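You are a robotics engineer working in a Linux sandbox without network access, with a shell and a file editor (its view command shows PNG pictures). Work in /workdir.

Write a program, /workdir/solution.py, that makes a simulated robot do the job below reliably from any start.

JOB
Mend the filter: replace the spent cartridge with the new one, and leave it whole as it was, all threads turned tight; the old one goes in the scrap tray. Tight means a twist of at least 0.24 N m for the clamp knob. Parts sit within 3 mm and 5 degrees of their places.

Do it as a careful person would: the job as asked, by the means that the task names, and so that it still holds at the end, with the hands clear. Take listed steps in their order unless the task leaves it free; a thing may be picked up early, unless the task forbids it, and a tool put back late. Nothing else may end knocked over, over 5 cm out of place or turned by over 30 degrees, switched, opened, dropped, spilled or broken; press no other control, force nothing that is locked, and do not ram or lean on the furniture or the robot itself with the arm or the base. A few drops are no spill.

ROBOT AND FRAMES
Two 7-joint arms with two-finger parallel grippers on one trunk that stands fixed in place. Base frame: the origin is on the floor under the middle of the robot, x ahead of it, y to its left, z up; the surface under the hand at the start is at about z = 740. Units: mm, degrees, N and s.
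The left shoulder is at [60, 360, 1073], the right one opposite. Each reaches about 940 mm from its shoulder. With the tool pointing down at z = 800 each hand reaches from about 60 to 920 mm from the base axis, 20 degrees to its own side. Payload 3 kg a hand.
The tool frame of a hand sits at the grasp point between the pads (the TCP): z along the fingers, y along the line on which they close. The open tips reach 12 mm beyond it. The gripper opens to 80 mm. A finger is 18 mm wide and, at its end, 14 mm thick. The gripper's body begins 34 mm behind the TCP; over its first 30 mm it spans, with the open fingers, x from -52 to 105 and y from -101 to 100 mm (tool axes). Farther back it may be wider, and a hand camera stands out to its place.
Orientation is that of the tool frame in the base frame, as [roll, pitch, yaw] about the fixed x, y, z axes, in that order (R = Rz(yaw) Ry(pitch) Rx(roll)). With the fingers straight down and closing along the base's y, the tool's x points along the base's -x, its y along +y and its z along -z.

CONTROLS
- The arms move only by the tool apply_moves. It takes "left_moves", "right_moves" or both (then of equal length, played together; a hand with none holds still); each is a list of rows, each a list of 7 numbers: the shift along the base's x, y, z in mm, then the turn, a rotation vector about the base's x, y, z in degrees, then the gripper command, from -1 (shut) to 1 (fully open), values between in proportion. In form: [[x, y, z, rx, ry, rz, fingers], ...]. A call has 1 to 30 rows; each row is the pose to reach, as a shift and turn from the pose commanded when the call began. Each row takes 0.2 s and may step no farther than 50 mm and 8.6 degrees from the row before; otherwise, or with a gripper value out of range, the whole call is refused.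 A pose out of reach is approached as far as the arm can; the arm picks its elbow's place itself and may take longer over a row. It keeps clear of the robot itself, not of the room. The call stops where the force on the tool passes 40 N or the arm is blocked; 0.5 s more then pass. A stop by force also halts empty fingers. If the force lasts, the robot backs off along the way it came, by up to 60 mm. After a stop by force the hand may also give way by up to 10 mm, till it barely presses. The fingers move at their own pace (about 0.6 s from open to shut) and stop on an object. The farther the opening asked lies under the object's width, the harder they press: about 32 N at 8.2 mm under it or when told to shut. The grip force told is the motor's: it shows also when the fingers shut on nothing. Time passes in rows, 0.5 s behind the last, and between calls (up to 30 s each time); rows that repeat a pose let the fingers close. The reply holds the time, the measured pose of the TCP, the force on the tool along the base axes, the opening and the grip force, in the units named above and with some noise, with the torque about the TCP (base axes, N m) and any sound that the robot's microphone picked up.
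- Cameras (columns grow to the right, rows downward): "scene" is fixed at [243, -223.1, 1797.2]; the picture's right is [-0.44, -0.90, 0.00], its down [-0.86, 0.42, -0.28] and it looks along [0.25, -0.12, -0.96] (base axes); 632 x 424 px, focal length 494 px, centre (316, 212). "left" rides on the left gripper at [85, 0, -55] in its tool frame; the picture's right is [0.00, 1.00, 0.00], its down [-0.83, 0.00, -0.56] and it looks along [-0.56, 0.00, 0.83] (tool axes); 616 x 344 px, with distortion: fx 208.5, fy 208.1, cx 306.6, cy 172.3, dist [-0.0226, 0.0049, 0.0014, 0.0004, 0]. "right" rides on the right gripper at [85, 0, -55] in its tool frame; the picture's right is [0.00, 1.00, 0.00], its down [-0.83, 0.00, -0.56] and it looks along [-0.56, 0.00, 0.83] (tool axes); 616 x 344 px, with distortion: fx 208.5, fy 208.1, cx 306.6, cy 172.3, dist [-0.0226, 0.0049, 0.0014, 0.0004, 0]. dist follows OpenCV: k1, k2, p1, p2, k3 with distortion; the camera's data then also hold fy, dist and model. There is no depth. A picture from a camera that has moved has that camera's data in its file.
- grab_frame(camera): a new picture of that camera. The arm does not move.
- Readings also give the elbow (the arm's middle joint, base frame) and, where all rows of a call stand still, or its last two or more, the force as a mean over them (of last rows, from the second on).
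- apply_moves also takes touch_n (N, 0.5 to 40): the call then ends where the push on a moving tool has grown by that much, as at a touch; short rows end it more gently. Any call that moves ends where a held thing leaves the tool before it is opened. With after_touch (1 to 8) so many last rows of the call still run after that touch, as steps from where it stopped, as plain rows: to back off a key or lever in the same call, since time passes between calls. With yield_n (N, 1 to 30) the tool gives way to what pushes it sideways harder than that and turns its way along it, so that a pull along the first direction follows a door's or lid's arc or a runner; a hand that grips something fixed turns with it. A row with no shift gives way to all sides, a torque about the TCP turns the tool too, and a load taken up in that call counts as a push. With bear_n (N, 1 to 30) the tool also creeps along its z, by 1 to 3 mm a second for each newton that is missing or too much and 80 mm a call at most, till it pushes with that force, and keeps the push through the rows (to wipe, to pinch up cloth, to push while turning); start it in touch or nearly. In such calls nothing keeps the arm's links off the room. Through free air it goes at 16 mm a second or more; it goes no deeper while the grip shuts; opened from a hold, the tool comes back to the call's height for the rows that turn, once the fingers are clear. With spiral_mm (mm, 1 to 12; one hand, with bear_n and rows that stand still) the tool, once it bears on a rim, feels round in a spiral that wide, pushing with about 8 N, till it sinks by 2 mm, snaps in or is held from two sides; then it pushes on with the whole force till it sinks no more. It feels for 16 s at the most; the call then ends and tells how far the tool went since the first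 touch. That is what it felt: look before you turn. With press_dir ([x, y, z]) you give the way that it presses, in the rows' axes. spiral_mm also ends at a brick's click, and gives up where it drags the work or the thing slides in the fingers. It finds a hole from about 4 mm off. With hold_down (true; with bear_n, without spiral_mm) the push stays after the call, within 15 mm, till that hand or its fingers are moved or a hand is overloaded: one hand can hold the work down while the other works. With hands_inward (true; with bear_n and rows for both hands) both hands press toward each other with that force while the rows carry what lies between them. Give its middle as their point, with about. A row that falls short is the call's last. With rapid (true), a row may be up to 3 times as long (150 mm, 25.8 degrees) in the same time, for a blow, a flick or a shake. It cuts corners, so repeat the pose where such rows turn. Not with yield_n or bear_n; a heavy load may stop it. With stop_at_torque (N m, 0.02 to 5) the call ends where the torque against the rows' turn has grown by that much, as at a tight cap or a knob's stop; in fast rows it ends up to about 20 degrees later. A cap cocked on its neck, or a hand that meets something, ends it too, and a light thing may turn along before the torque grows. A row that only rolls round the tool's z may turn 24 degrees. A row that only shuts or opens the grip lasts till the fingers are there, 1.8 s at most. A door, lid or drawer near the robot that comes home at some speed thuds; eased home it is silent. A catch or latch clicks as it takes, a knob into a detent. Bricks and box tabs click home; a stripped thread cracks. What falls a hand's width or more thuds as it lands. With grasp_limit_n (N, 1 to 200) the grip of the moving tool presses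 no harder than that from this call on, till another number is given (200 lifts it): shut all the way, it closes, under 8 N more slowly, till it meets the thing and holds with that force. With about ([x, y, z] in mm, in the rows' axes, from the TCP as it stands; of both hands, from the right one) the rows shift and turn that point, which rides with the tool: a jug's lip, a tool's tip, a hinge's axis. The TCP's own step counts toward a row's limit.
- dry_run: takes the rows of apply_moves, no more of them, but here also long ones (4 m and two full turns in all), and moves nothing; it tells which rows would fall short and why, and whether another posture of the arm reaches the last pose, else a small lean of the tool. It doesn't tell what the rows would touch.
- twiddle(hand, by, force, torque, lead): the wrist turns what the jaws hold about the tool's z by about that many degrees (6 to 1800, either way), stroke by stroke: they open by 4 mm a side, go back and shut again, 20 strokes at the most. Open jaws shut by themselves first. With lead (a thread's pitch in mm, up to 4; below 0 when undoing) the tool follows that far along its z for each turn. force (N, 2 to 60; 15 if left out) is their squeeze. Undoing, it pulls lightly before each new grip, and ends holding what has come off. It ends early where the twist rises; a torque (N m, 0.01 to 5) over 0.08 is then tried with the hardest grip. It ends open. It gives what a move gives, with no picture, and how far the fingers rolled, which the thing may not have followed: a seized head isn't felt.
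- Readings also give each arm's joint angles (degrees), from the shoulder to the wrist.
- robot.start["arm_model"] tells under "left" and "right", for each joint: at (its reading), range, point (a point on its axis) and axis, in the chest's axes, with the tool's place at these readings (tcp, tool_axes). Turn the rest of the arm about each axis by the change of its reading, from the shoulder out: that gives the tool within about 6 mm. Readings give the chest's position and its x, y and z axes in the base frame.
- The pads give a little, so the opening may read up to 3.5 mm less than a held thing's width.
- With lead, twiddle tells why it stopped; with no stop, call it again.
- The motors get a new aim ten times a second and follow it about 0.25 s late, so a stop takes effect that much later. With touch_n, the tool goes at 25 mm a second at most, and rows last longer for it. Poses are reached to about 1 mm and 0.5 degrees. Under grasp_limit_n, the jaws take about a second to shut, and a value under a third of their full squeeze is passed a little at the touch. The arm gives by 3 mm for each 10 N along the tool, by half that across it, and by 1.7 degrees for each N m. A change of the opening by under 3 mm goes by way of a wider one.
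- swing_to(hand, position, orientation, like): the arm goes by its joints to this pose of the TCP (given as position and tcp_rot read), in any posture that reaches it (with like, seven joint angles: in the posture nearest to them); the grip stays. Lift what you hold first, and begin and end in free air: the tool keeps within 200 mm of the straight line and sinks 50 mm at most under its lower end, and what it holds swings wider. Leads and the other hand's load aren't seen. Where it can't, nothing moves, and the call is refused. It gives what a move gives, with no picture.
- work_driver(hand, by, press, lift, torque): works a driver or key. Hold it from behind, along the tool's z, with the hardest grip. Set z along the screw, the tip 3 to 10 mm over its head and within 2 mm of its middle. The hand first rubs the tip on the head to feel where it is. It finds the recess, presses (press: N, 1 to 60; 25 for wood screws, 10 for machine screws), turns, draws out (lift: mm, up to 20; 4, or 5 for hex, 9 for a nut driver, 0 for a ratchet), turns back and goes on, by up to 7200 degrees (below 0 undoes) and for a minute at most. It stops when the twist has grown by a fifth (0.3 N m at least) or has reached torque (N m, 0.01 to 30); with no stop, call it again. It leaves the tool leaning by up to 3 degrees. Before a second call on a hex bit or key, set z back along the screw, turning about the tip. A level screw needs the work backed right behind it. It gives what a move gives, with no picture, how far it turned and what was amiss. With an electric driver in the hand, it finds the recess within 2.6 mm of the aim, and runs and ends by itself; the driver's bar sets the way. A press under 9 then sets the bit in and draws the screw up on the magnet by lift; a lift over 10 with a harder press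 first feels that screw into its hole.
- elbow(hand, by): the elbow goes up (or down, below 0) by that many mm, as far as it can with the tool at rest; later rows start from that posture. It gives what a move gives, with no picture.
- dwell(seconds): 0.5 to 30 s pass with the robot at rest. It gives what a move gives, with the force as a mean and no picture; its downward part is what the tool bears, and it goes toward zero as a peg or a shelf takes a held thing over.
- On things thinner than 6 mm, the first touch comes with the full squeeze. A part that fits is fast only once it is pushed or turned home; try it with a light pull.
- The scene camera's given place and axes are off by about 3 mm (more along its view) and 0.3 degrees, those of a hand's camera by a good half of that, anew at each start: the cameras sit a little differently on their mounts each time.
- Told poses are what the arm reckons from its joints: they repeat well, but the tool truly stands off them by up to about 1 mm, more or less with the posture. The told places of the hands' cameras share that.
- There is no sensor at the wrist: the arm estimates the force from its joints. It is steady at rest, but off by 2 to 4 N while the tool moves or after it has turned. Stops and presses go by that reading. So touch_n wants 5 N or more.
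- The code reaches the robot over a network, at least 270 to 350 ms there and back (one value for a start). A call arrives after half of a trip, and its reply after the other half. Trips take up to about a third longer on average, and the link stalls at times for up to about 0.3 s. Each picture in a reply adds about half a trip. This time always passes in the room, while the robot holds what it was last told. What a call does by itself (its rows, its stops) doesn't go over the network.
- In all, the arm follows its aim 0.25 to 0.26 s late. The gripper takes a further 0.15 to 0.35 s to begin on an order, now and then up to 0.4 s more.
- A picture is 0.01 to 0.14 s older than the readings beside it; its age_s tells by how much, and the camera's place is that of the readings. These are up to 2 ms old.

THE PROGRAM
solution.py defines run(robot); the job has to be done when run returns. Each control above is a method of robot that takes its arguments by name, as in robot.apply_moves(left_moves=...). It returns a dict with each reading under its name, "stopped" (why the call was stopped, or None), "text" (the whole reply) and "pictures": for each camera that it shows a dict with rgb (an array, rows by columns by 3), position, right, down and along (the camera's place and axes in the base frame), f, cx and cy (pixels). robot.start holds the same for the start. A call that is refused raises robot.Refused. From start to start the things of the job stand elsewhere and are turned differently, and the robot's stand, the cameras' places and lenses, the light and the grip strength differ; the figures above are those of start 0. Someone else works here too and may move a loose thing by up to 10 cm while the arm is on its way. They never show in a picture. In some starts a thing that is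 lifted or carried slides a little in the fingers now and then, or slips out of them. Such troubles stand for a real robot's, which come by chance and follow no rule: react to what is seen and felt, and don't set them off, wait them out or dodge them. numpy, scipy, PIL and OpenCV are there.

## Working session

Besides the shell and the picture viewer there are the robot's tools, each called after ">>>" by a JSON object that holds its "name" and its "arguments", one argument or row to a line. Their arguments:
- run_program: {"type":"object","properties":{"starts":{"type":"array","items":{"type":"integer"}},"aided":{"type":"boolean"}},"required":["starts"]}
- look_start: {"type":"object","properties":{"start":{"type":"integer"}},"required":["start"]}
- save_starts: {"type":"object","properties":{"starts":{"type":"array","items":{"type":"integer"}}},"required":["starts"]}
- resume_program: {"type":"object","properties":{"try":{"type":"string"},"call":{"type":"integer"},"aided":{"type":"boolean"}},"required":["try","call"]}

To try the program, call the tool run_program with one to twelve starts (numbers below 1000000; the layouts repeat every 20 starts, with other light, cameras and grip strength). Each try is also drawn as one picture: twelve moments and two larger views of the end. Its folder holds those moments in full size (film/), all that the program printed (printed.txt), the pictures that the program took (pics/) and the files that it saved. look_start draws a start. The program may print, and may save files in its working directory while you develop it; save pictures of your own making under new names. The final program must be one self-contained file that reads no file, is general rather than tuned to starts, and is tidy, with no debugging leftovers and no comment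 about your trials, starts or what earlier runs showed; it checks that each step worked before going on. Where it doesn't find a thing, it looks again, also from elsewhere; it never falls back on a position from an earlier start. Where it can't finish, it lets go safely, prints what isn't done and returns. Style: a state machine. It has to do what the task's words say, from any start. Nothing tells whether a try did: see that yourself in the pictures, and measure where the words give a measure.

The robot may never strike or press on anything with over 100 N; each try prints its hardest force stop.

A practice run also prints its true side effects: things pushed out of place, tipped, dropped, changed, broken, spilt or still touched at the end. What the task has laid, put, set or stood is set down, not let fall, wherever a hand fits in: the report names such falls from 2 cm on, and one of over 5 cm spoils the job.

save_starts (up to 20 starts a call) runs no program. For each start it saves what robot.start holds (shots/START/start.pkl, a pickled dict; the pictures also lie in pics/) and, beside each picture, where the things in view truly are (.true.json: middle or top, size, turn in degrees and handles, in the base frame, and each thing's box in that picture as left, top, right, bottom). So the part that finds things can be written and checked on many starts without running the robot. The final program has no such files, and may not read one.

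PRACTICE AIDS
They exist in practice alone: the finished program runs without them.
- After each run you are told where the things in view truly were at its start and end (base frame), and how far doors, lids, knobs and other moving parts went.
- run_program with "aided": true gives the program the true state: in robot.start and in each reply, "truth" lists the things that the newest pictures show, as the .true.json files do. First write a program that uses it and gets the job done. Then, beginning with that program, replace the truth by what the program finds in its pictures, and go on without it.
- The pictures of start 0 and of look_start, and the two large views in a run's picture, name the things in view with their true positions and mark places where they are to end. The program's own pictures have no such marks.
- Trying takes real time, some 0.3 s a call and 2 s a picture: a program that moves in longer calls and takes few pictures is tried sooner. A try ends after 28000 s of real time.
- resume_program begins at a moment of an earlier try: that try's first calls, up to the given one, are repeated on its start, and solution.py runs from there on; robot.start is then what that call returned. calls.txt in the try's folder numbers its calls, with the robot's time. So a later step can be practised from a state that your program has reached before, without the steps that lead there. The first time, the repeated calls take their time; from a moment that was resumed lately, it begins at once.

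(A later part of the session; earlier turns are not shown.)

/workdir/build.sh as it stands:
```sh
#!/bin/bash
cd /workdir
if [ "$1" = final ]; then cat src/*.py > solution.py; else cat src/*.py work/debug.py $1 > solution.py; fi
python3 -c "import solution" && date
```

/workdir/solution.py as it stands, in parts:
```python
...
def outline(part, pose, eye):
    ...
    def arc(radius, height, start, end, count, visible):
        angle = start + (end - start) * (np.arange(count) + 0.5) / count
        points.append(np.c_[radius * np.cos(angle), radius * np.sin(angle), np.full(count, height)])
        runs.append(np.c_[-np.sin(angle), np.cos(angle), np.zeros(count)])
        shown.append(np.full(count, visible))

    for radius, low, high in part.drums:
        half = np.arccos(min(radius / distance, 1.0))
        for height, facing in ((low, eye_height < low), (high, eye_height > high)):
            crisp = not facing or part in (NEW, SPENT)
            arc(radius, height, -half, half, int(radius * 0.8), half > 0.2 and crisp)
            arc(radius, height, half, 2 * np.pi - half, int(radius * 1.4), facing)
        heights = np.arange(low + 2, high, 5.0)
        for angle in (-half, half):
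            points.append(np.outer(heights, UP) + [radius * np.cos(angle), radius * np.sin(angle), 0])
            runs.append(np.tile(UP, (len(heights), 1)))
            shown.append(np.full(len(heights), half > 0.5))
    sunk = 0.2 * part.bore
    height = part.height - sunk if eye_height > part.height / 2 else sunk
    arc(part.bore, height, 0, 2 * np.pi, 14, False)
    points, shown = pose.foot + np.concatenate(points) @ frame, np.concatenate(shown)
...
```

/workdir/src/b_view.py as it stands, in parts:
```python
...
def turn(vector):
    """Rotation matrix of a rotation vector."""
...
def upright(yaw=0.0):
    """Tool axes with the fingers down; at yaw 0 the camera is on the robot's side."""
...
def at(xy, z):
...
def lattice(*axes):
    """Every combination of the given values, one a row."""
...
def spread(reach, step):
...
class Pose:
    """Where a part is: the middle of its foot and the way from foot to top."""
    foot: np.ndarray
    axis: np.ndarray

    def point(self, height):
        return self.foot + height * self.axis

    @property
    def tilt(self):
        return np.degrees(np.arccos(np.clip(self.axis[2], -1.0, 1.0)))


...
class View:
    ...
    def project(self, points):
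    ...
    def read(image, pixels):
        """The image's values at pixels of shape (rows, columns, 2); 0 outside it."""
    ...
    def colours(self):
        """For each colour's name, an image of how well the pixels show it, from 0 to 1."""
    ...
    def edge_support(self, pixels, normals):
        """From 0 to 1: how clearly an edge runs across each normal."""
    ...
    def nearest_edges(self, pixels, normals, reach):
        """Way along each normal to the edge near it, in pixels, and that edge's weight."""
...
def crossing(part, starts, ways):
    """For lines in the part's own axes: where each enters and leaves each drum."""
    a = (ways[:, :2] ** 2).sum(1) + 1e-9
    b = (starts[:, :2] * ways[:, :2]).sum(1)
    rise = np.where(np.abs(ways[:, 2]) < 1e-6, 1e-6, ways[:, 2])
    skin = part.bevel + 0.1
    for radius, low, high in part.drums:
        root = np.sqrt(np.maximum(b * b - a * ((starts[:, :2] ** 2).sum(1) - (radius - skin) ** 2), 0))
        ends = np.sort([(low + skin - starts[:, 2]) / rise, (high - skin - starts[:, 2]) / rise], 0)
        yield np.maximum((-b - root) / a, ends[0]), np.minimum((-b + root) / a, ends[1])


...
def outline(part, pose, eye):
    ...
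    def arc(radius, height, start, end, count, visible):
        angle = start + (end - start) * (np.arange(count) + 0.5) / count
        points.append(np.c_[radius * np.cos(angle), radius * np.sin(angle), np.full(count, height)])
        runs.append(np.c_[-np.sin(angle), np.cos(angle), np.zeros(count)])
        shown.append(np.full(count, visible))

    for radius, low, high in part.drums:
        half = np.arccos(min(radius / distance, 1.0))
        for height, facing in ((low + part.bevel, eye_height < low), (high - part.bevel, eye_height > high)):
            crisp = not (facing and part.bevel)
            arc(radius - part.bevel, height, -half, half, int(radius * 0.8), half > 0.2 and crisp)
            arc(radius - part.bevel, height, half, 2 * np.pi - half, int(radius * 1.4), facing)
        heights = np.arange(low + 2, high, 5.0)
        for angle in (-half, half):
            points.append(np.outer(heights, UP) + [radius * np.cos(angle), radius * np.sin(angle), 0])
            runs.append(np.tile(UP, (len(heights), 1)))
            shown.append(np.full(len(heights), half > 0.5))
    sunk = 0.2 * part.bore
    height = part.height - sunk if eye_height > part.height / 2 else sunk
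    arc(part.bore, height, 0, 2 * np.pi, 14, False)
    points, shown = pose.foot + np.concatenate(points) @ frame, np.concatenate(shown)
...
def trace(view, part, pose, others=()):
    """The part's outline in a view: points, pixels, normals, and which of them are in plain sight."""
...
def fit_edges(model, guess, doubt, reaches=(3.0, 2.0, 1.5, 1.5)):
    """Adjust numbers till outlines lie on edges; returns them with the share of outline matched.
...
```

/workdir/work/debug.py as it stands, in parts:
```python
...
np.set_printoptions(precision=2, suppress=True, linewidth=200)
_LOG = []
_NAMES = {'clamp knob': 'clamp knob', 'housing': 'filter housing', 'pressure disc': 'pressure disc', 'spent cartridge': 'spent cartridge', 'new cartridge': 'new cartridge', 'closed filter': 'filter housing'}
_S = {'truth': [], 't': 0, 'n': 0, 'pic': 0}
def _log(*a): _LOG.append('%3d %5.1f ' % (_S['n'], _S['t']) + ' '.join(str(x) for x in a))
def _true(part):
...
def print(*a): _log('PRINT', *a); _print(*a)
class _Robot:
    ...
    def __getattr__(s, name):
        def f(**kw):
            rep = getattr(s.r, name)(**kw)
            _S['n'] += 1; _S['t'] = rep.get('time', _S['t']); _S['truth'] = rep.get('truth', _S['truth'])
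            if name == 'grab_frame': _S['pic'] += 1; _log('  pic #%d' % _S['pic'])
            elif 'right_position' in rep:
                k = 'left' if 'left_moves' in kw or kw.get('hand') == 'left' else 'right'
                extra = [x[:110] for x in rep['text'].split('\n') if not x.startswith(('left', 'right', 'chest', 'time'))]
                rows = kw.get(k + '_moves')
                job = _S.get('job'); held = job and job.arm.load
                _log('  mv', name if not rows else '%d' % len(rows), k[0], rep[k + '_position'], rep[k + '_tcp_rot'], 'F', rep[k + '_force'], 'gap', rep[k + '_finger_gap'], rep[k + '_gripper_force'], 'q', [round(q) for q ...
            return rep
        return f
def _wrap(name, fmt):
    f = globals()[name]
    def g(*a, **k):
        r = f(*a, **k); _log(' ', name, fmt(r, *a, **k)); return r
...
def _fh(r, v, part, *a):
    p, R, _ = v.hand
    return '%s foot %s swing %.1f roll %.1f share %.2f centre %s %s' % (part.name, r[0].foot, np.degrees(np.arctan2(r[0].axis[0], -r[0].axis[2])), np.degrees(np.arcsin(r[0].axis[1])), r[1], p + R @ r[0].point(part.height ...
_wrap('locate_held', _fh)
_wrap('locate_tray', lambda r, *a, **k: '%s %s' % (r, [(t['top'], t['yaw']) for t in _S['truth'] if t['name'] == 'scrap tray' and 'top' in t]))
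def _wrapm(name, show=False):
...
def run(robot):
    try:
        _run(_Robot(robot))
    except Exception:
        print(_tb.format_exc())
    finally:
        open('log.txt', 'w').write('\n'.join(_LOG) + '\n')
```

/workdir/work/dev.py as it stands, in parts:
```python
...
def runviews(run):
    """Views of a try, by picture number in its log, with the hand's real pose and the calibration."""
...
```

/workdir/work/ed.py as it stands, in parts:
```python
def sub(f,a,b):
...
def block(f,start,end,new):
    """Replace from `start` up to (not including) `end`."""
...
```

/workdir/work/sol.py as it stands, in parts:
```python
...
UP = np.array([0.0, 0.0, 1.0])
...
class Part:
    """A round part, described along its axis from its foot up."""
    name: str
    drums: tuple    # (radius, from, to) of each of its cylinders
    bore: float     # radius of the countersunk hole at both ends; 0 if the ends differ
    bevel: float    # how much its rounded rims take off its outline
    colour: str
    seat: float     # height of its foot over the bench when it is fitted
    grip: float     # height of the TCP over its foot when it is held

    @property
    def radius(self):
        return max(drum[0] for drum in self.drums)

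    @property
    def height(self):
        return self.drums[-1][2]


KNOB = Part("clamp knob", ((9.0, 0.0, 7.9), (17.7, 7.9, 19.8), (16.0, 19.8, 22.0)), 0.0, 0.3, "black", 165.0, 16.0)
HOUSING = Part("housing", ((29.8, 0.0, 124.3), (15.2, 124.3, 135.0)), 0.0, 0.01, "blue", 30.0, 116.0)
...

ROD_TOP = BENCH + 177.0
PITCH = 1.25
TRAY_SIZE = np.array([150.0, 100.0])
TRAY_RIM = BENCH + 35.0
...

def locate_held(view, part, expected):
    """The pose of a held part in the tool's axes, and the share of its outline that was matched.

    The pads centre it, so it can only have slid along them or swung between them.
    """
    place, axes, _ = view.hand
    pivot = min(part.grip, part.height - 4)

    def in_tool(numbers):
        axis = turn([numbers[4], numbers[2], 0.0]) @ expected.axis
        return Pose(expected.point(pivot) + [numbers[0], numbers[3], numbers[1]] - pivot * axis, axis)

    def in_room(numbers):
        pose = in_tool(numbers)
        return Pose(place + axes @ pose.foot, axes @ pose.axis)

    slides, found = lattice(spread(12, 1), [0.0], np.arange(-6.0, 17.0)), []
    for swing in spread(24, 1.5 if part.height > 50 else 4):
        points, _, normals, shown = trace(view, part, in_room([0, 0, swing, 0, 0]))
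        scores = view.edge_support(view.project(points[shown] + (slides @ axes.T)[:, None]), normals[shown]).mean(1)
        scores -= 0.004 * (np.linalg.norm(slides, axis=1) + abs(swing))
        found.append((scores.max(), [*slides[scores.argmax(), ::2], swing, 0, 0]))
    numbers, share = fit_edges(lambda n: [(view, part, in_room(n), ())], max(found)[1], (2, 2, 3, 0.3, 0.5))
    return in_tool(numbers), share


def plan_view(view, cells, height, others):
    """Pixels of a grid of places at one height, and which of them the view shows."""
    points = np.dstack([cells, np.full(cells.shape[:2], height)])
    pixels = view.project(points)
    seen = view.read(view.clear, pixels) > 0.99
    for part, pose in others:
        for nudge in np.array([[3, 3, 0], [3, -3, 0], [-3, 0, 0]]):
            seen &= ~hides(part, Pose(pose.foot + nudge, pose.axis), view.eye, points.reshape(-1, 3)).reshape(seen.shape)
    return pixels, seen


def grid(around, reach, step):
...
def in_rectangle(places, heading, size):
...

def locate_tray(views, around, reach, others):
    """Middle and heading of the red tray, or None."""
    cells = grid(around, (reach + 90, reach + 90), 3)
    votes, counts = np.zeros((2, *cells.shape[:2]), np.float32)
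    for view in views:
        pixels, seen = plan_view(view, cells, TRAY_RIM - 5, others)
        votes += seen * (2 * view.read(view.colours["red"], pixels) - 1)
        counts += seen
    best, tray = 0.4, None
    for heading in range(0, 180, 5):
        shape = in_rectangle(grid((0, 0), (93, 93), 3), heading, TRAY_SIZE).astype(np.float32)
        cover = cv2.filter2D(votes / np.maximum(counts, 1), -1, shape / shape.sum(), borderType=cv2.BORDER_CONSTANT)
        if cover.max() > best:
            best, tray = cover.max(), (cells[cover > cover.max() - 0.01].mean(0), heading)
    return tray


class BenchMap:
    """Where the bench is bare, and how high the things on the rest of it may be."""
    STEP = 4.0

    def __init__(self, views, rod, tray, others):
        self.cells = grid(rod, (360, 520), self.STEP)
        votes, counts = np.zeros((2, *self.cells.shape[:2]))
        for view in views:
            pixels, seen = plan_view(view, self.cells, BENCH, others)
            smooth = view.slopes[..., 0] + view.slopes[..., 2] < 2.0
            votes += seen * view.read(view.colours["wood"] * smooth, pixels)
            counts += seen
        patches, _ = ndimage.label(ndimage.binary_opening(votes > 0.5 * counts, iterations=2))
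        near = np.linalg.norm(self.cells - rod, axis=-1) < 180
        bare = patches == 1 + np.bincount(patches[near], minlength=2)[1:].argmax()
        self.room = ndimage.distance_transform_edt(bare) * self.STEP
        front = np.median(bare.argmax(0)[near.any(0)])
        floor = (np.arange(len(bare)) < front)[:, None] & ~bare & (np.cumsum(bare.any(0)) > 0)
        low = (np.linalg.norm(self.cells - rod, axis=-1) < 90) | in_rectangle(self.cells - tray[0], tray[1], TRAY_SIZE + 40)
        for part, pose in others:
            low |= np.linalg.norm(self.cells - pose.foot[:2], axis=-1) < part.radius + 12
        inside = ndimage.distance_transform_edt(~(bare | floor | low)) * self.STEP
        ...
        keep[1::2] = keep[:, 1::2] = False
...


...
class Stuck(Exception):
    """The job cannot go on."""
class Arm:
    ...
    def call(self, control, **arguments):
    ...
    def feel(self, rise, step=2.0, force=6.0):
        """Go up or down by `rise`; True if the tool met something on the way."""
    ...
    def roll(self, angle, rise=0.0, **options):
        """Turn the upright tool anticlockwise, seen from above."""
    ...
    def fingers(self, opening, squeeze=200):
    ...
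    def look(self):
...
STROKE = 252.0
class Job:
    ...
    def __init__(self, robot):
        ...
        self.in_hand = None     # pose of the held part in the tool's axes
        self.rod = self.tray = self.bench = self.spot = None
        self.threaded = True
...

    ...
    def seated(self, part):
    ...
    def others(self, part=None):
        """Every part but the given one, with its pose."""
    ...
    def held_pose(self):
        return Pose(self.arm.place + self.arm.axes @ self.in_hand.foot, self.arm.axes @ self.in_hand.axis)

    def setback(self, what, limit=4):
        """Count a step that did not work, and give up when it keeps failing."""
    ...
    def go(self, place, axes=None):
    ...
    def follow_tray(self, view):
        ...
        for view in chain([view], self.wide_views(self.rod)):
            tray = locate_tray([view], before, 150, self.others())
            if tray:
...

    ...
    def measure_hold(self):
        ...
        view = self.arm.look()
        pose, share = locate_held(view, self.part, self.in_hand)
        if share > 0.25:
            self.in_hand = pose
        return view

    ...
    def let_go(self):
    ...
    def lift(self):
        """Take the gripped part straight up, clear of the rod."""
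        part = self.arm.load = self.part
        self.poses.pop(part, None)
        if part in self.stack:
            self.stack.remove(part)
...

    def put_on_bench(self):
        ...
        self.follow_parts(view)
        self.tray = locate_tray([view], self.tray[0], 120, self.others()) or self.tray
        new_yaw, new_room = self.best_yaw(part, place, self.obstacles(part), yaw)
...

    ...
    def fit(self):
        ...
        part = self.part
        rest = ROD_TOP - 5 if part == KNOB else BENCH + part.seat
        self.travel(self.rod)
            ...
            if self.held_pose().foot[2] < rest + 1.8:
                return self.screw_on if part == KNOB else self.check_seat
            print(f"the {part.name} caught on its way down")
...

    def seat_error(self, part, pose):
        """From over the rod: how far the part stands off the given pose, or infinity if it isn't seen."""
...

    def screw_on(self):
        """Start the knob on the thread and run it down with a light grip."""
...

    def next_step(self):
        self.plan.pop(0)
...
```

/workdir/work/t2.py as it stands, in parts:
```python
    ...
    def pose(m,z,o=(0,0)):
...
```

View /workdir/work/m.png

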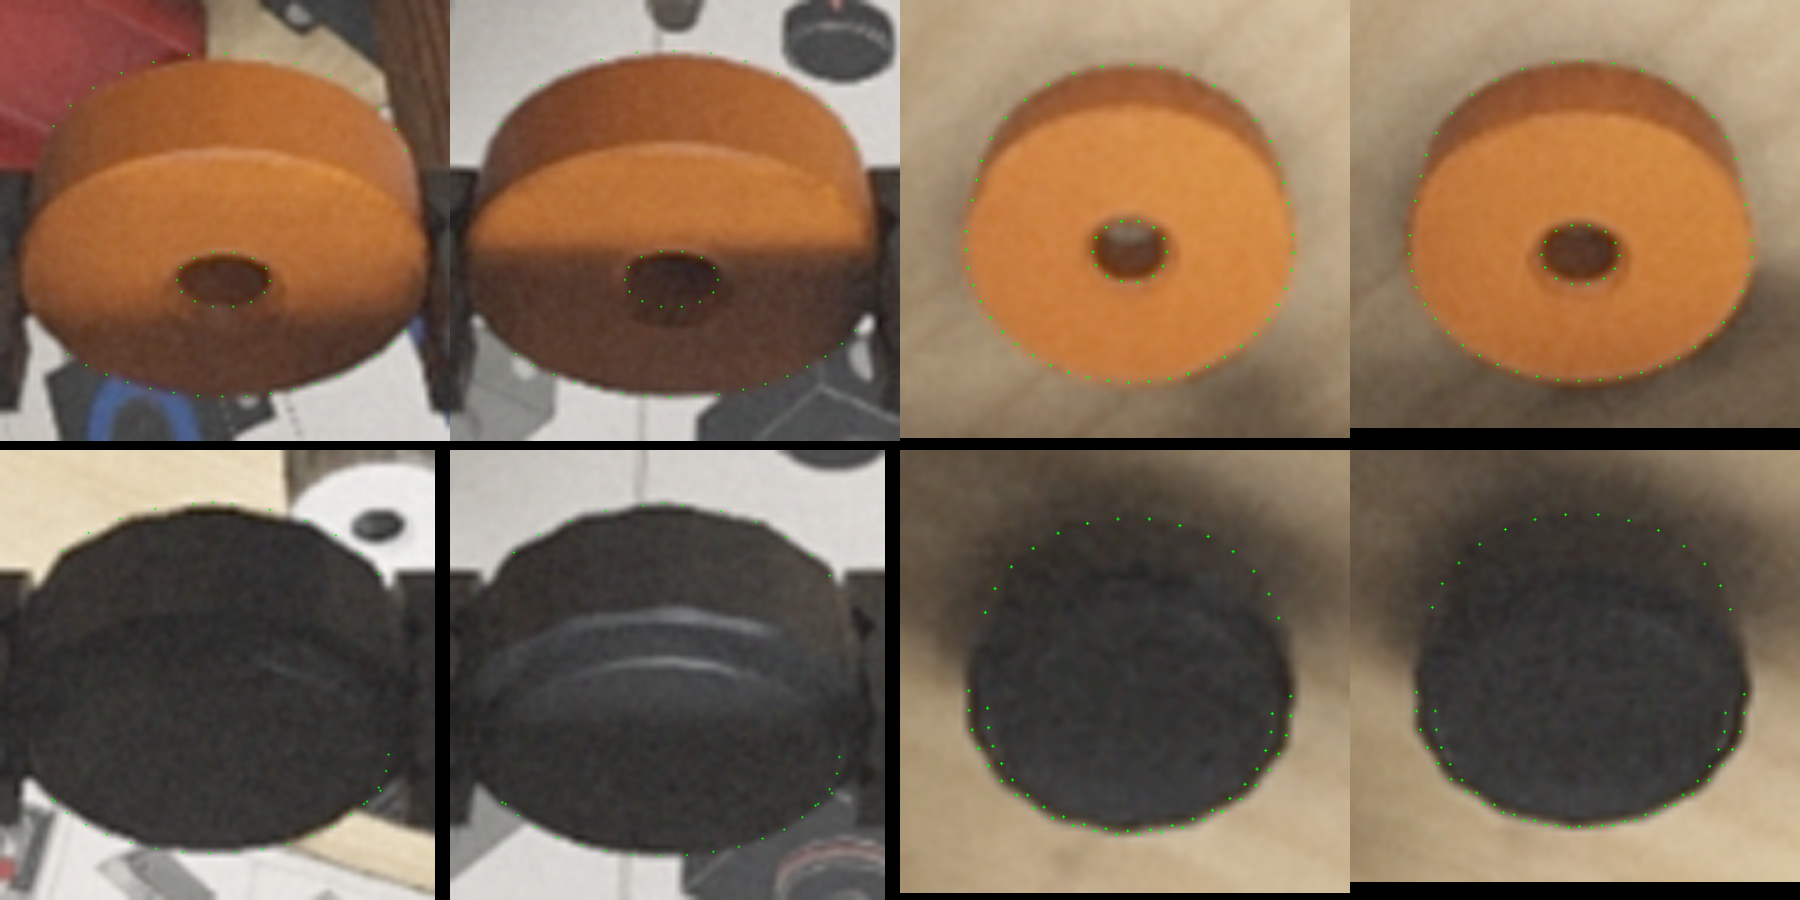

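```bash
cd /workdir/work && python3 - <<'E'
from ed import *
sub('b','''    skin = part.bevel + 0.1
    for radius, low, high in part.drums:
        root = np.sqrt(np.maximum(b * b - a * ((starts[:, :2] ** 2).sum(1) - (radius - skin) ** 2), 0))
        ends = np.sort([(low + skin - starts[:, 2]) / rise, (high - skin - starts[:, 2]) / rise], 0)
''','''    for radius, low, high in part.drums:
        root = np.sqrt(np.maximum(b * b - a * ((starts[:, :2] ** 2).sum(1) - (radius - 0.1) ** 2), 0))
        ends = np.sort([(low + 0.1 - starts[:, 2]) / rise, (high - 0.1 - starts[:, 2]) / rise], 0)
''')
sub('b','''        for height, facing in ((low + part.bevel, eye_height < low), (high - part.bevel, eye_height > high)):
            crisp = not (facing and part.bevel)
            arc(radius - part.bevel, height, -half, half, int(radius * 0.8), half > 0.2 and crisp)
            arc(radius - part.bevel, height, half, 2 * np.pi - half, int(radius * 1.4), facing)
''','''        for height, facing in ((low, eye_height < low), (high, eye_height > high)):
            crisp = not facing or part in (NEW, SPENT)
            arc(radius, height, -half, half, int(radius * 0.8), half > 0.2 and crisp)
            arc(radius, height, half, 2 * np.pi - half, int(radius * 1.4), facing)
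''')
sub('a','''    bevel: float    # how much its rounded rims take off its outline
''','')
block('a','KNOB = Part','ROD_TOP =','''KNOB = Part("clamp knob", ((9.0, 0.0, 8.2), (17.6, 8.2, 19.8), (15.4, 19.8, 22.0)), 0.0, "black", 165.0, 16.0)
HOUSING = Part("housing", ((29.8, 0.0, 124.3), (15.2, 124.3, 135.0)), 0.0, "blue", 30.0, 116.0)
DISC = Part("pressure disc", ((19.85, 0.0, 12.0),), 4.5, "orange", 138.0, 13.5)
SPENT = Part("spent cartridge", ((23.0, 0.0, 100.0),), 7.0, "brown", 38.0, 106.0)
NEW = Part("new cartridge", ((23.0, 0.0, 100.0),), 7.0, "white", 38.0, 105.5)
CLOSED = Part("closed filter", HOUSING.drums + tuple((r, a + 135, b + 135) for r, a, b in KNOB.drums),
              0.0, "blue", HOUSING.seat, 0.0)

''')
block('c','def locate_held','def plan_view','''def locate_held(view, part, gripped, first_view):
    """The pose of a held part in the tool's axes, or None; in the first view it was as gripped.

    The pads centre it, so it can only have slid along them or swung between them.
    """
    pivot = min(part.grip, part.height - 4)

    def in_tool(numbers):
        axis = turn([numbers[4], numbers[2], 0.0]) @ gripped.axis
        return Pose(gripped.point(pivot) + [numbers[0], numbers[3], numbers[1]] - pivot * axis, axis)

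    def fitted(seen, guess):
        return fit_edges(lambda n: [(seen, part, in_tool(n).carried(*seen.hand[:2]), ())], guess, (2, 2, 3, 0.3, 0.5))

    before, _ = fitted(first_view, np.zeros(5))
    _, pixels, normals, shown = trace(view, part, in_tool(before).carried(*view.hand[:2]))
    (then, clear), (now, still) = (seen.nearest_edges(pixels[shown], normals[shown], 2.0) for seen in (first_view, view))
    if np.sum(clear * (still > 0.5) * (abs(now - then) < 0.7)) > 0.7 * clear.sum():
        return gripped
    slides, found = lattice(spread(12, 1), [0.0], np.arange(-6.0, 17.0)), []
    for swing in spread(24, 1.5 if part.height > 50 else 4):
        points, _, normals, shown = trace(view, part, in_tool(before + [0, 0, swing, 0, 0]).carried(*view.hand[:2]))
        pixels = view.project(points[shown] + (slides @ view.hand[1].T)[:, None])
        scores = view.edge_support(pixels, normals[shown]).mean(1) - 0.004 * (np.linalg.norm(slides, axis=1) + abs(swing))
        found.append((scores.max(), [*slides[scores.argmax(), ::2], swing, 0, 0]))
    after, share = fitted(view, before + max(found)[1])
    return in_tool(after - before) if share > 0.25 else None


''')
sub('b','''    @property
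    def tilt''','''    def carried(self, place, axes):
        """This pose, given in the tool's axes, with the tool at the given pose."""
        return Pose(place + axes @ self.foot, axes @ self.axis)

    @property
    def tilt''')
block('c','def locate_tray','class BenchMap','''def locate_tray(views, around, reach, others, known=None):
    """Middle and heading of the red tray, or None; a known pose stands unless another fits clearly better."""
    cells = grid(around, (reach + 90, reach + 90), 3)
    votes, counts = np.zeros((2, *cells.shape[:2]), np.float32)
    for view in views:
        pixels, seen = plan_view(view, cells, TRAY_RIM - 5, others)
        votes += seen * (2 * view.read(view.colours["red"], pixels) - 1)
        counts += seen
    votes /= np.maximum(counts, 1)
    best, tray = 0.4, None
    if known and votes[in_rectangle(cells - known[0], known[1], TRAY_SIZE)].mean() > 0.25:
        best, tray = votes[in_rectangle(cells - known[0], known[1], TRAY_SIZE)].mean() + 0.15, known
    for heading in range(0, 180, 5):
        shape = in_rectangle(grid((0, 0), (93, 93), 3), heading, TRAY_SIZE).astype(np.float32)
        cover = cv2.filter2D(votes, -1, shape / shape.sum(), borderType=cv2.BORDER_CONSTANT)
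        if cover.max() > best:
            best, tray = cover.max(), (cells[cover > cover.max() - 0.01].mean(0), heading)
    return tray


''')
sub('e','locate_tray([view], before, 150, self.others())','locate_tray([view], before, 150, self.others(), self.tray)')
sub('e','locate_tray([view], self.tray[0], 120, self.others()) or','locate_tray([view], self.tray[0], 120, self.others(), self.tray) or')
sub('e','''        return Pose(self.arm.place + self.arm.axes @ self.in_hand.foot, self.arm.axes @ self.in_hand.axis)''','''        return self.in_hand.carried(self.arm.place, self.arm.axes)''')
sub('e','''        pose, share = locate_held(view, self.part, self.in_hand)
        if share > 0.25:
            self.in_hand = pose
''','''        self.in_hand = locate_held(view, self.part, *self.as_gripped) or self.in_hand
''')
sub('e','''        part = self.arm.load = self.part
''','''        part = self.arm.load = self.part
        self.as_gripped = self.in_hand, self.arm.look()
''')
sub('e','''        self.rod = self.tray''','''        self.as_gripped = None  # that pose as the part was lifted, with a view of it
        self.rod = self.tray''')
block('e','    def screw_on(self):','    def next_step','''    def stroke_on(self, press=0.0):
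        """One clockwise stroke on the knob with a light grip; False if it met resistance."""
        self.arm.fingers(2 * KNOB.radius + 11)
        self.arm.roll(self.arm.wrist + STROKE - 88)
        self.arm.fingers(0, squeeze=14)
        return self.arm.roll(-STROKE, -PITCH * STROKE / 360 - press, stop_at_torque=0.6)

    def start_thread(self):
        """Turn the knob that rests on the rod till a light pull no longer lifts it."""
        self.let_go()
        self.stack.append(KNOB)
        for _ in range(3):
            self.go(at(self.rod, KNOB_REST + KNOB.grip), upright())
            self.stroke_on(press=0.8) and self.stroke_on()
            height = self.arm.aim[2]
            self.arm.fingers(0)
            self.threaded = self.arm.feel(4.0, step=1.5)
            self.go(at(self.rod, height))
            if self.threaded:
                return self.run_down
            self.arm.fingers(2 * KNOB.radius + 11)
        raise Stuck("the clamp knob does not take the thread")

    def run_down(self):
        """Spin the knob down to just over the housing."""
        while self.arm.aim[2] > self.seated(KNOB).point(KNOB.grip)[2] and self.stroke_on():
            pass
        return self.tighten

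    def tighten(self):
        """Turn the knob till the twist is well over what is asked, and see that it is home."""
        self.arm.fingers(2 * KNOB.radius + 11)
        self.arm.roll(self.arm.wrist + 60)
        self.go(self.seated(KNOB).point(KNOB.grip))
        stopped = self.arm.call("twiddle", hand=self.arm.side, by=720, force=30, torque=0.4, lead=PITCH)
        self.arm.aim, self.arm.aim_axes = self.arm.place, self.arm.axes
        if "torque" not in (stopped or ""):
            self.setback("the clamp knob is not tight yet")
            return self.tighten
        self.arm.opening = 60.0
        if self.seat_error(CLOSED, self.seated(CLOSED)) > 2 or self.seat_error(KNOB, self.seated(KNOB)) > 2:
            raise Stuck("the clamp knob is not home")
        return self.next_step

''')
sub('e','return self.screw_on if','return self.start_thread if')
sub('e','rest = ROD_TOP - 5 if','rest = KNOB_REST if')
sub('a','PITCH =','KNOB_REST = ROD_TOP - 5.0     # the foot of the knob as it rests on the thread\'s start\nPITCH =')
sub('work/debug.py',"""    p, R, _ = v.hand
    return""","""    p, R, _ = v.hand
    if r is None: return 'NONE ' + _true(part)
    r = (r, float(r is a[0]))
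    return""")
sub('work/debug.py',"share %.2f centre","same %d centre")
sub('work/debug.py',"_log('  pic #%d' % _S['pic'])","_log('  pic #%d' % _S['pic'], rep.get('right_position', '')); _T.append(_S['truth'])")
sub('work/debug.py',"_LOG = []","_LOG = []; _T = []; _LAST = {}")
sub('work/debug.py',"""            return rep
""","""            job = _S.get('job')
            for t in _S['truth']:
                c = np.array(t.get('centre') or t.get('top') or [0, 0, 0], float)
                if t['name'] in _LAST and np.linalg.norm(c - _LAST[t['name']]) > 4 and not (job and job.arm.load and _NAMES[job.arm.load.name] == t['name']): _log('MOVED', t['name'], _LAST[t['name']], '->', c, t.get('tilt'))
                _LAST[t['name']] = c
            return rep
""")
sub('work/debug.py',"x[:110]","x[:170]")
sub('work/debug.py',"""        open('log.txt'""","""        import json; json.dump(_T, open('truths.json', 'w'))
        open('log.txt'""")
E
cat > h4.py <<'E'
from dev import *
V=runviews('009')
for a,b,part,g in ((7,32,KNOB,16.5),(32,33,KNOB,16.2),(11,22,DISC,13.5),(22,23,DISC,13.5),(22,24,DISC,13.5),(13,14,SPENT,106),(9,28,HOUSING,116)):
    e=Pose(UP*g,-UP); r=locate_held(V(b),part,e,V(a)); print(a,b,r is e,r)
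E
python3 h4.py; cd ..; ./build.sh
```

```text
7 32 False Pose(foot=array([-2.11,  0.12, 17.26]), axis=array([ 0.06, -0.  , -1.  ]))
32 33 True Pose(foot=array([ 0. ,  0. , 16.2]), axis=array([-0., -0., -1.]))
11 22 True Pose(foot=array([ 0. ,  0. , 13.5]), axis=array([-0., -0., -1.]))
22 23 True Pose(foot=array([ 0. ,  0. , 13.5]), axis=array([-0., -0., -1.]))
22 24 False Pose(foot=array([ 2.08,  0.07, 12.37]), axis=array([-0.11, -0.  , -0.99]))
13 14 True Pose(foot=array([  0.,   0., 106.]), axis=array([-0., -0., -1.]))
9 28 False Pose(foot=array([  0.19,  -0.49, 115.76]), axis=array([ 0.,  0., -1.]))
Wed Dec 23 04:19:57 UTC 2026
```

>>> {"name": "run_program", "arguments": {
  "starts": [2,3,5,6,7,8],
  "aided": true
}}

```text
start 2: the program ran to its end; ended at 358 s after 197 calls; force stops 0; side effects: none; picture: runs/010_start2/film.png
truly, at the start (base frame, mm): new cartridge middle [652.0, -98.0, 790.0], turned -76.0 degrees; filter housing middle [540.0, -135.0, 837.0], turned -90.0 degrees; clamp knob middle [540.0, -135.0, 916.0], turned -90.0 degrees; scrap tray top [566.0, -287.0, 744.0], turned 97.0 degrees; tap bonnet middle [610.0, 164.0, 755.0], turned 90.0 degrees; brass collar middle [545.0, 164.0, 746.0], turned 90.0 degrees; scrap tray middle [566.0, -287.0, 757.0], turned -83.0 degrees; tap bonnet middle [610.0, 222.0, 755.0], turned 90.0 degrees; seal ring middle [480.0, 164.0, 744.0], turned 90.0 degrees; brass collar middle [545.0, 222.0, 746.0], turned 90.0 degrees; seal ring middle [480.0, 222.0, 744.0], turned 90.0 degrees; ball washer middle [415.0, 164.0, 745.0], turned 90.0 degrees; water filter leaflet middle [809.0, -270.0, 873.0], turned -89.0 degrees; tap bonnet middle [610.0, 280.0, 755.0], turned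 90.0 degrees; brass collar middle [545.0, 280.0, 746.0], turned 90.0 degrees; drip grille middle [702.0, 197.0, 751.0], turned -90.0 degrees
truly, at the end (base frame, mm): new cartridge middle [540.0, -135.0, 828.0], turned -90.0 degrees; pressure disc middle [541.0, -135.0, 884.0], turned -90.0 degrees; filter housing middle [536.0, 12.0, 807.0], turned -90.0 degrees; clamp knob middle [439.0, -36.0, 751.0], turned 166.0 degrees; spent cartridge middle [561.0, -290.0, 794.0], turned -90.0 degrees; scrap tray top [566.0, -287.0, 744.0], turned 97.0 degrees; scrap tray middle [566.0, -287.0, 757.0], turned -83.0 degrees; water filter leaflet middle [809.0, -270.0, 873.0], turned -89.0 degrees; brass collar middle [545.0, 164.0, 746.0], turned 90.0 degrees; tap bonnet middle [610.0, 164.0, 755.0], turned 90.0 degrees; seal ring middle [480.0, 164.0, 744.0], turned 90.0 degrees; ball washer middle [415.0, 164.0, 745.0], turned 90.0 degrees; brass collar middle [545.0, 222.0, 746.0], turned 90.0 degrees; tap bonnet middle [610.0, 222.0, 755.0], turned 90.0 degrees; seal ring middle [480.0, 222.0, 744.0], turned 90.0 degrees; drip grille middle [702.0, 197.0, 751.0], turned -90.0 degrees
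the pressure disc is not on its seat
the pressure disc is not on its seat
the pressure disc caught on its way down
the pressure disc is not on its seat
not done: the pressure disc is not on its seat

start 3: the program ran to its end; ended at 547 s after 256 calls; force stops 0; side effects: none; picture: runs/010_start3/film.png
truly, at the start (base frame, mm): new cartridge middle [319.0, -29.0, 790.0], turned -95.0 degrees; filter housing middle [440.0, -135.0, 837.0], turned -90.0 degrees; clamp knob middle [440.0, -135.0, 916.0], turned -90.0 degrees; scrap tray top [405.0, -283.0, 744.0], turned 64.0 degrees
truly, at the end (base frame, mm): new cartridge middle [440.0, -134.0, 828.0], turned -169.0 degrees; filter housing middle [440.0, -134.0, 837.0], turned -90.0 degrees; clamp knob middle [440.0, -135.0, 916.0], turned 114.0 degrees; spent cartridge middle [403.0, -284.0, 794.0], turned -90.0 degrees; scrap tray top [405.0, -283.0, 744.0], turned 64.0 degrees; scrap tray middle [405.0, -283.0, 757.0], turned -116.0 degrees; water filter leaflet middle [670.0, -263.0, 873.0], turned -97.0 degrees
the pressure disc caught on its way down
the clamp knob caught on its way down
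done

start 5: the program ran to its end; ended at 465 s after 234 calls; force stops 0; side effects: none; picture: runs/010_start5/film.png
truly, at the start (base frame, mm): new cartridge middle [386.0, -52.0, 790.0], turned 21.0 degrees; filter housing middle [540.0, -235.0, 837.0], turned -90.0 degrees; clamp knob middle [540.0, -235.0, 916.0], turned -90.0 degrees; scrap tray top [495.0, -396.0, 744.0], turned 121.0 degrees; scrap tray middle [495.0, -396.0, 757.0], turned -59.0 degrees; water filter leaflet middle [770.0, -373.0, 873.0], turned -101.0 degrees
truly, at the end (base frame, mm): new cartridge middle [539.0, -235.0, 828.0], turned 66.0 degrees; filter housing middle [540.0, -236.0, 837.0], turned -90.0 degrees; clamp knob middle [540.0, -235.0, 916.0], turned 172.0 degrees; spent cartridge middle [494.0, -399.0, 794.0], turned -90.0 degrees; scrap tray top [495.0, -396.0, 744.0], turned 121.0 degrees; scrap tray middle [495.0, -396.0, 757.0], turned -59.0 degrees; water filter leaflet middle [770.0, -373.0, 873.0], turned -101.0 degrees; brass collar middle [545.0, 64.0, 746.0], turned 90.0 degrees; tap bonnet middle [610.0, 64.0, 755.0], turned 90.0 degrees; seal ring middle [480.0, 64.0, 744.0], turned 90.0 degrees; ball washer middle [415.0, 64.0, 745.0], turned 90.0 degrees; brass collar middle [545.0, 122.0, 746.0], turned 90.0 degrees; tap bonnet middle [610.0, 122.0, 755.0], turned 90.0 degrees; seal ring middle [480.0, 122.0, 744.0], turned 90.0 degrees; drip grille middle [702.0, 97.0, 751.0], turned -90.0 degrees; ball washer middle [415.0, 122.0, 745.0], turned 90.0 degrees
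not done: the clamp knob is not home

start 6: the program ran to its end; ended at 501 s after 240 calls; force stops 0; side effects: none; picture: runs/010_start6/film.png
truly, at the start (base frame, mm): new cartridge middle [557.0, -36.0, 790.0], turned -136.0 degrees; filter housing middle [590.0, -185.0, 837.0], turned -90.0 degrees; clamp knob middle [590.0, -185.0, 916.0], turned -90.0 degrees; scrap tray top [564.0, -371.0, 744.0], turned 65.0 degrees; brass collar middle [595.0, 114.0, 746.0], turned 90.0 degrees; seal ring middle [530.0, 114.0, 744.0], turned 90.0 degrees; tap bonnet middle [660.0, 114.0, 755.0], turned 90.0 degrees; scrap tray middle [564.0, -371.0, 757.0], turned -115.0 degrees; ball washer middle [465.0, 114.0, 745.0], turned 90.0 degrees; brass collar middle [595.0, 172.0, 746.0], turned 90.0 degrees; seal ring middle [530.0, 172.0, 744.0], turned 90.0 degrees; tap bonnet middle [660.0, 172.0, 755.0], turned 90.0 degrees; ball washer middle [465.0, 172.0, 745.0], turned 90.0 degrees
truly, at the end (base frame, mm): new cartridge middle [590.0, -185.0, 828.0], turned -136.0 degrees; filter housing middle [590.0, -185.0, 837.0], turned -90.0 degrees; clamp knob middle [590.0, -185.0, 916.0], turned 153.0 degrees; spent cartridge middle [561.0, -373.0, 794.0], turned -90.0 degrees; scrap tray top [564.0, -371.0, 744.0], turned 65.0 degrees; scrap tray middle [564.0, -371.0, 757.0], turned -115.0 degrees; water filter leaflet middle [893.0, -340.0, 873.0], turned -92.0 degrees; brass collar middle [595.0, 114.0, 746.0], turned 90.0 degrees; tap bonnet middle [660.0, 114.0, 755.0], turned 90.0 degrees; seal ring middle [530.0, 114.0, 744.0], turned 90.0 degrees; ball washer middle [465.0, 114.0, 745.0], turned 90.0 degrees; brass collar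 middle [595.0, 172.0, 746.0], turned 90.0 degrees; tap bonnet middle [660.0, 172.0, 755.0], turned 90.0 degrees; seal ring middle [530.0, 172.0, 744.0], turned 90.0 degrees; drip grille middle [752.0, 147.0, 751.0], turned -90.0 degrees; ball washer middle [465.0, 172.0, 745.0], turned 90.0 degrees
not done: the clamp knob is not home

start 7: the program ran to its end; ended at 487 s after 240 calls; force stops 0; side effects: none; picture: runs/010_start7/film.png
truly, at the start (base frame, mm): new cartridge middle [549.0, -16.0, 790.0], turned 49.0 degrees; filter housing middle [540.0, -135.0, 837.0], turned -90.0 degrees; clamp knob middle [540.0, -135.0, 916.0], turned -90.0 degrees; scrap tray top [488.0, -291.0, 744.0], turned 111.0 degrees; scrap tray middle [488.0, -291.0, 757.0], turned -69.0 degrees; tap bonnet middle [610.0, 164.0, 755.0], turned 90.0 degrees; tap bonnet middle [610.0, 222.0, 755.0], turned 90.0 degrees; beer tap leaflet middle [889.0, 220.0, 873.0], turned -90.0 degrees; drip grille middle [702.0, 197.0, 751.0], turned -90.0 degrees; brass collar middle [545.0, 164.0, 746.0], turned 90.0 degrees; water filter leaflet middle [731.0, -277.0, 873.0], turned -95.0 degrees; tap bonnet middle [610.0, 280.0, 755.0], turned 90.0 degrees; brass collar middle [545.0, 222.0, 746.0], turned 90.0 degrees; seal ring middle [480.0, 164.0, 744.0], turned 90.0 degrees; brass collar middle [545.0, 280.0, 746.0], turned 90.0 degrees; seal ring middle [480.0, 222.0, 744.0], turned 90.0 degrees
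truly, at the end (base frame, mm): new cartridge middle [539.0, -135.0, 828.0], turned 46.0 degrees; filter housing middle [539.0, -135.0, 837.0], turned -90.0 degrees; clamp knob middle [540.0, -135.0, 916.0], turned 152.0 degrees; spent cartridge middle [485.0, -296.0, 794.0], turned -86.0 degrees; scrap tray top [488.0, -291.0, 744.0], turned 111.0 degrees; scrap tray middle [488.0, -291.0, 757.0], turned -69.0 degrees; water filter leaflet middle [731.0, -277.0, 873.0], turned -95.0 degrees
done

start 8: the program ran to its end; ended at 488 s after 237 calls; force stops 0; side effects: none; picture: runs/010_start8/film.png
truly, at the start (base frame, mm): new cartridge middle [580.0, 46.0, 790.0], turned 145.0 degrees; filter housing middle [540.0, -135.0, 837.0], turned -90.0 degrees; clamp knob middle [540.0, -135.0, 916.0], turned -90.0 degrees; scrap tray top [483.0, -313.0, 744.0], turned 101.0 degrees; ball washer middle [415.0, 164.0, 745.0], turned 90.0 degrees; seal ring middle [480.0, 164.0, 744.0], turned 90.0 degrees
truly, at the end (base frame, mm): new cartridge middle [540.0, -135.0, 828.0], turned 145.0 degrees; filter housing middle [541.0, -134.0, 837.0], turned -86.0 degrees; clamp knob middle [540.0, -135.0, 916.0], turned 153.0 degrees; spent cartridge middle [478.0, -317.0, 794.0], turned -91.0 degrees; scrap tray top [483.0, -313.0, 744.0], turned 101.0 degrees; water filter leaflet middle [721.0, -253.0, 873.0], turned -100.0 degrees; scrap tray middle [483.0, -313.0, 757.0], turned -79.0 degrees
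done
```

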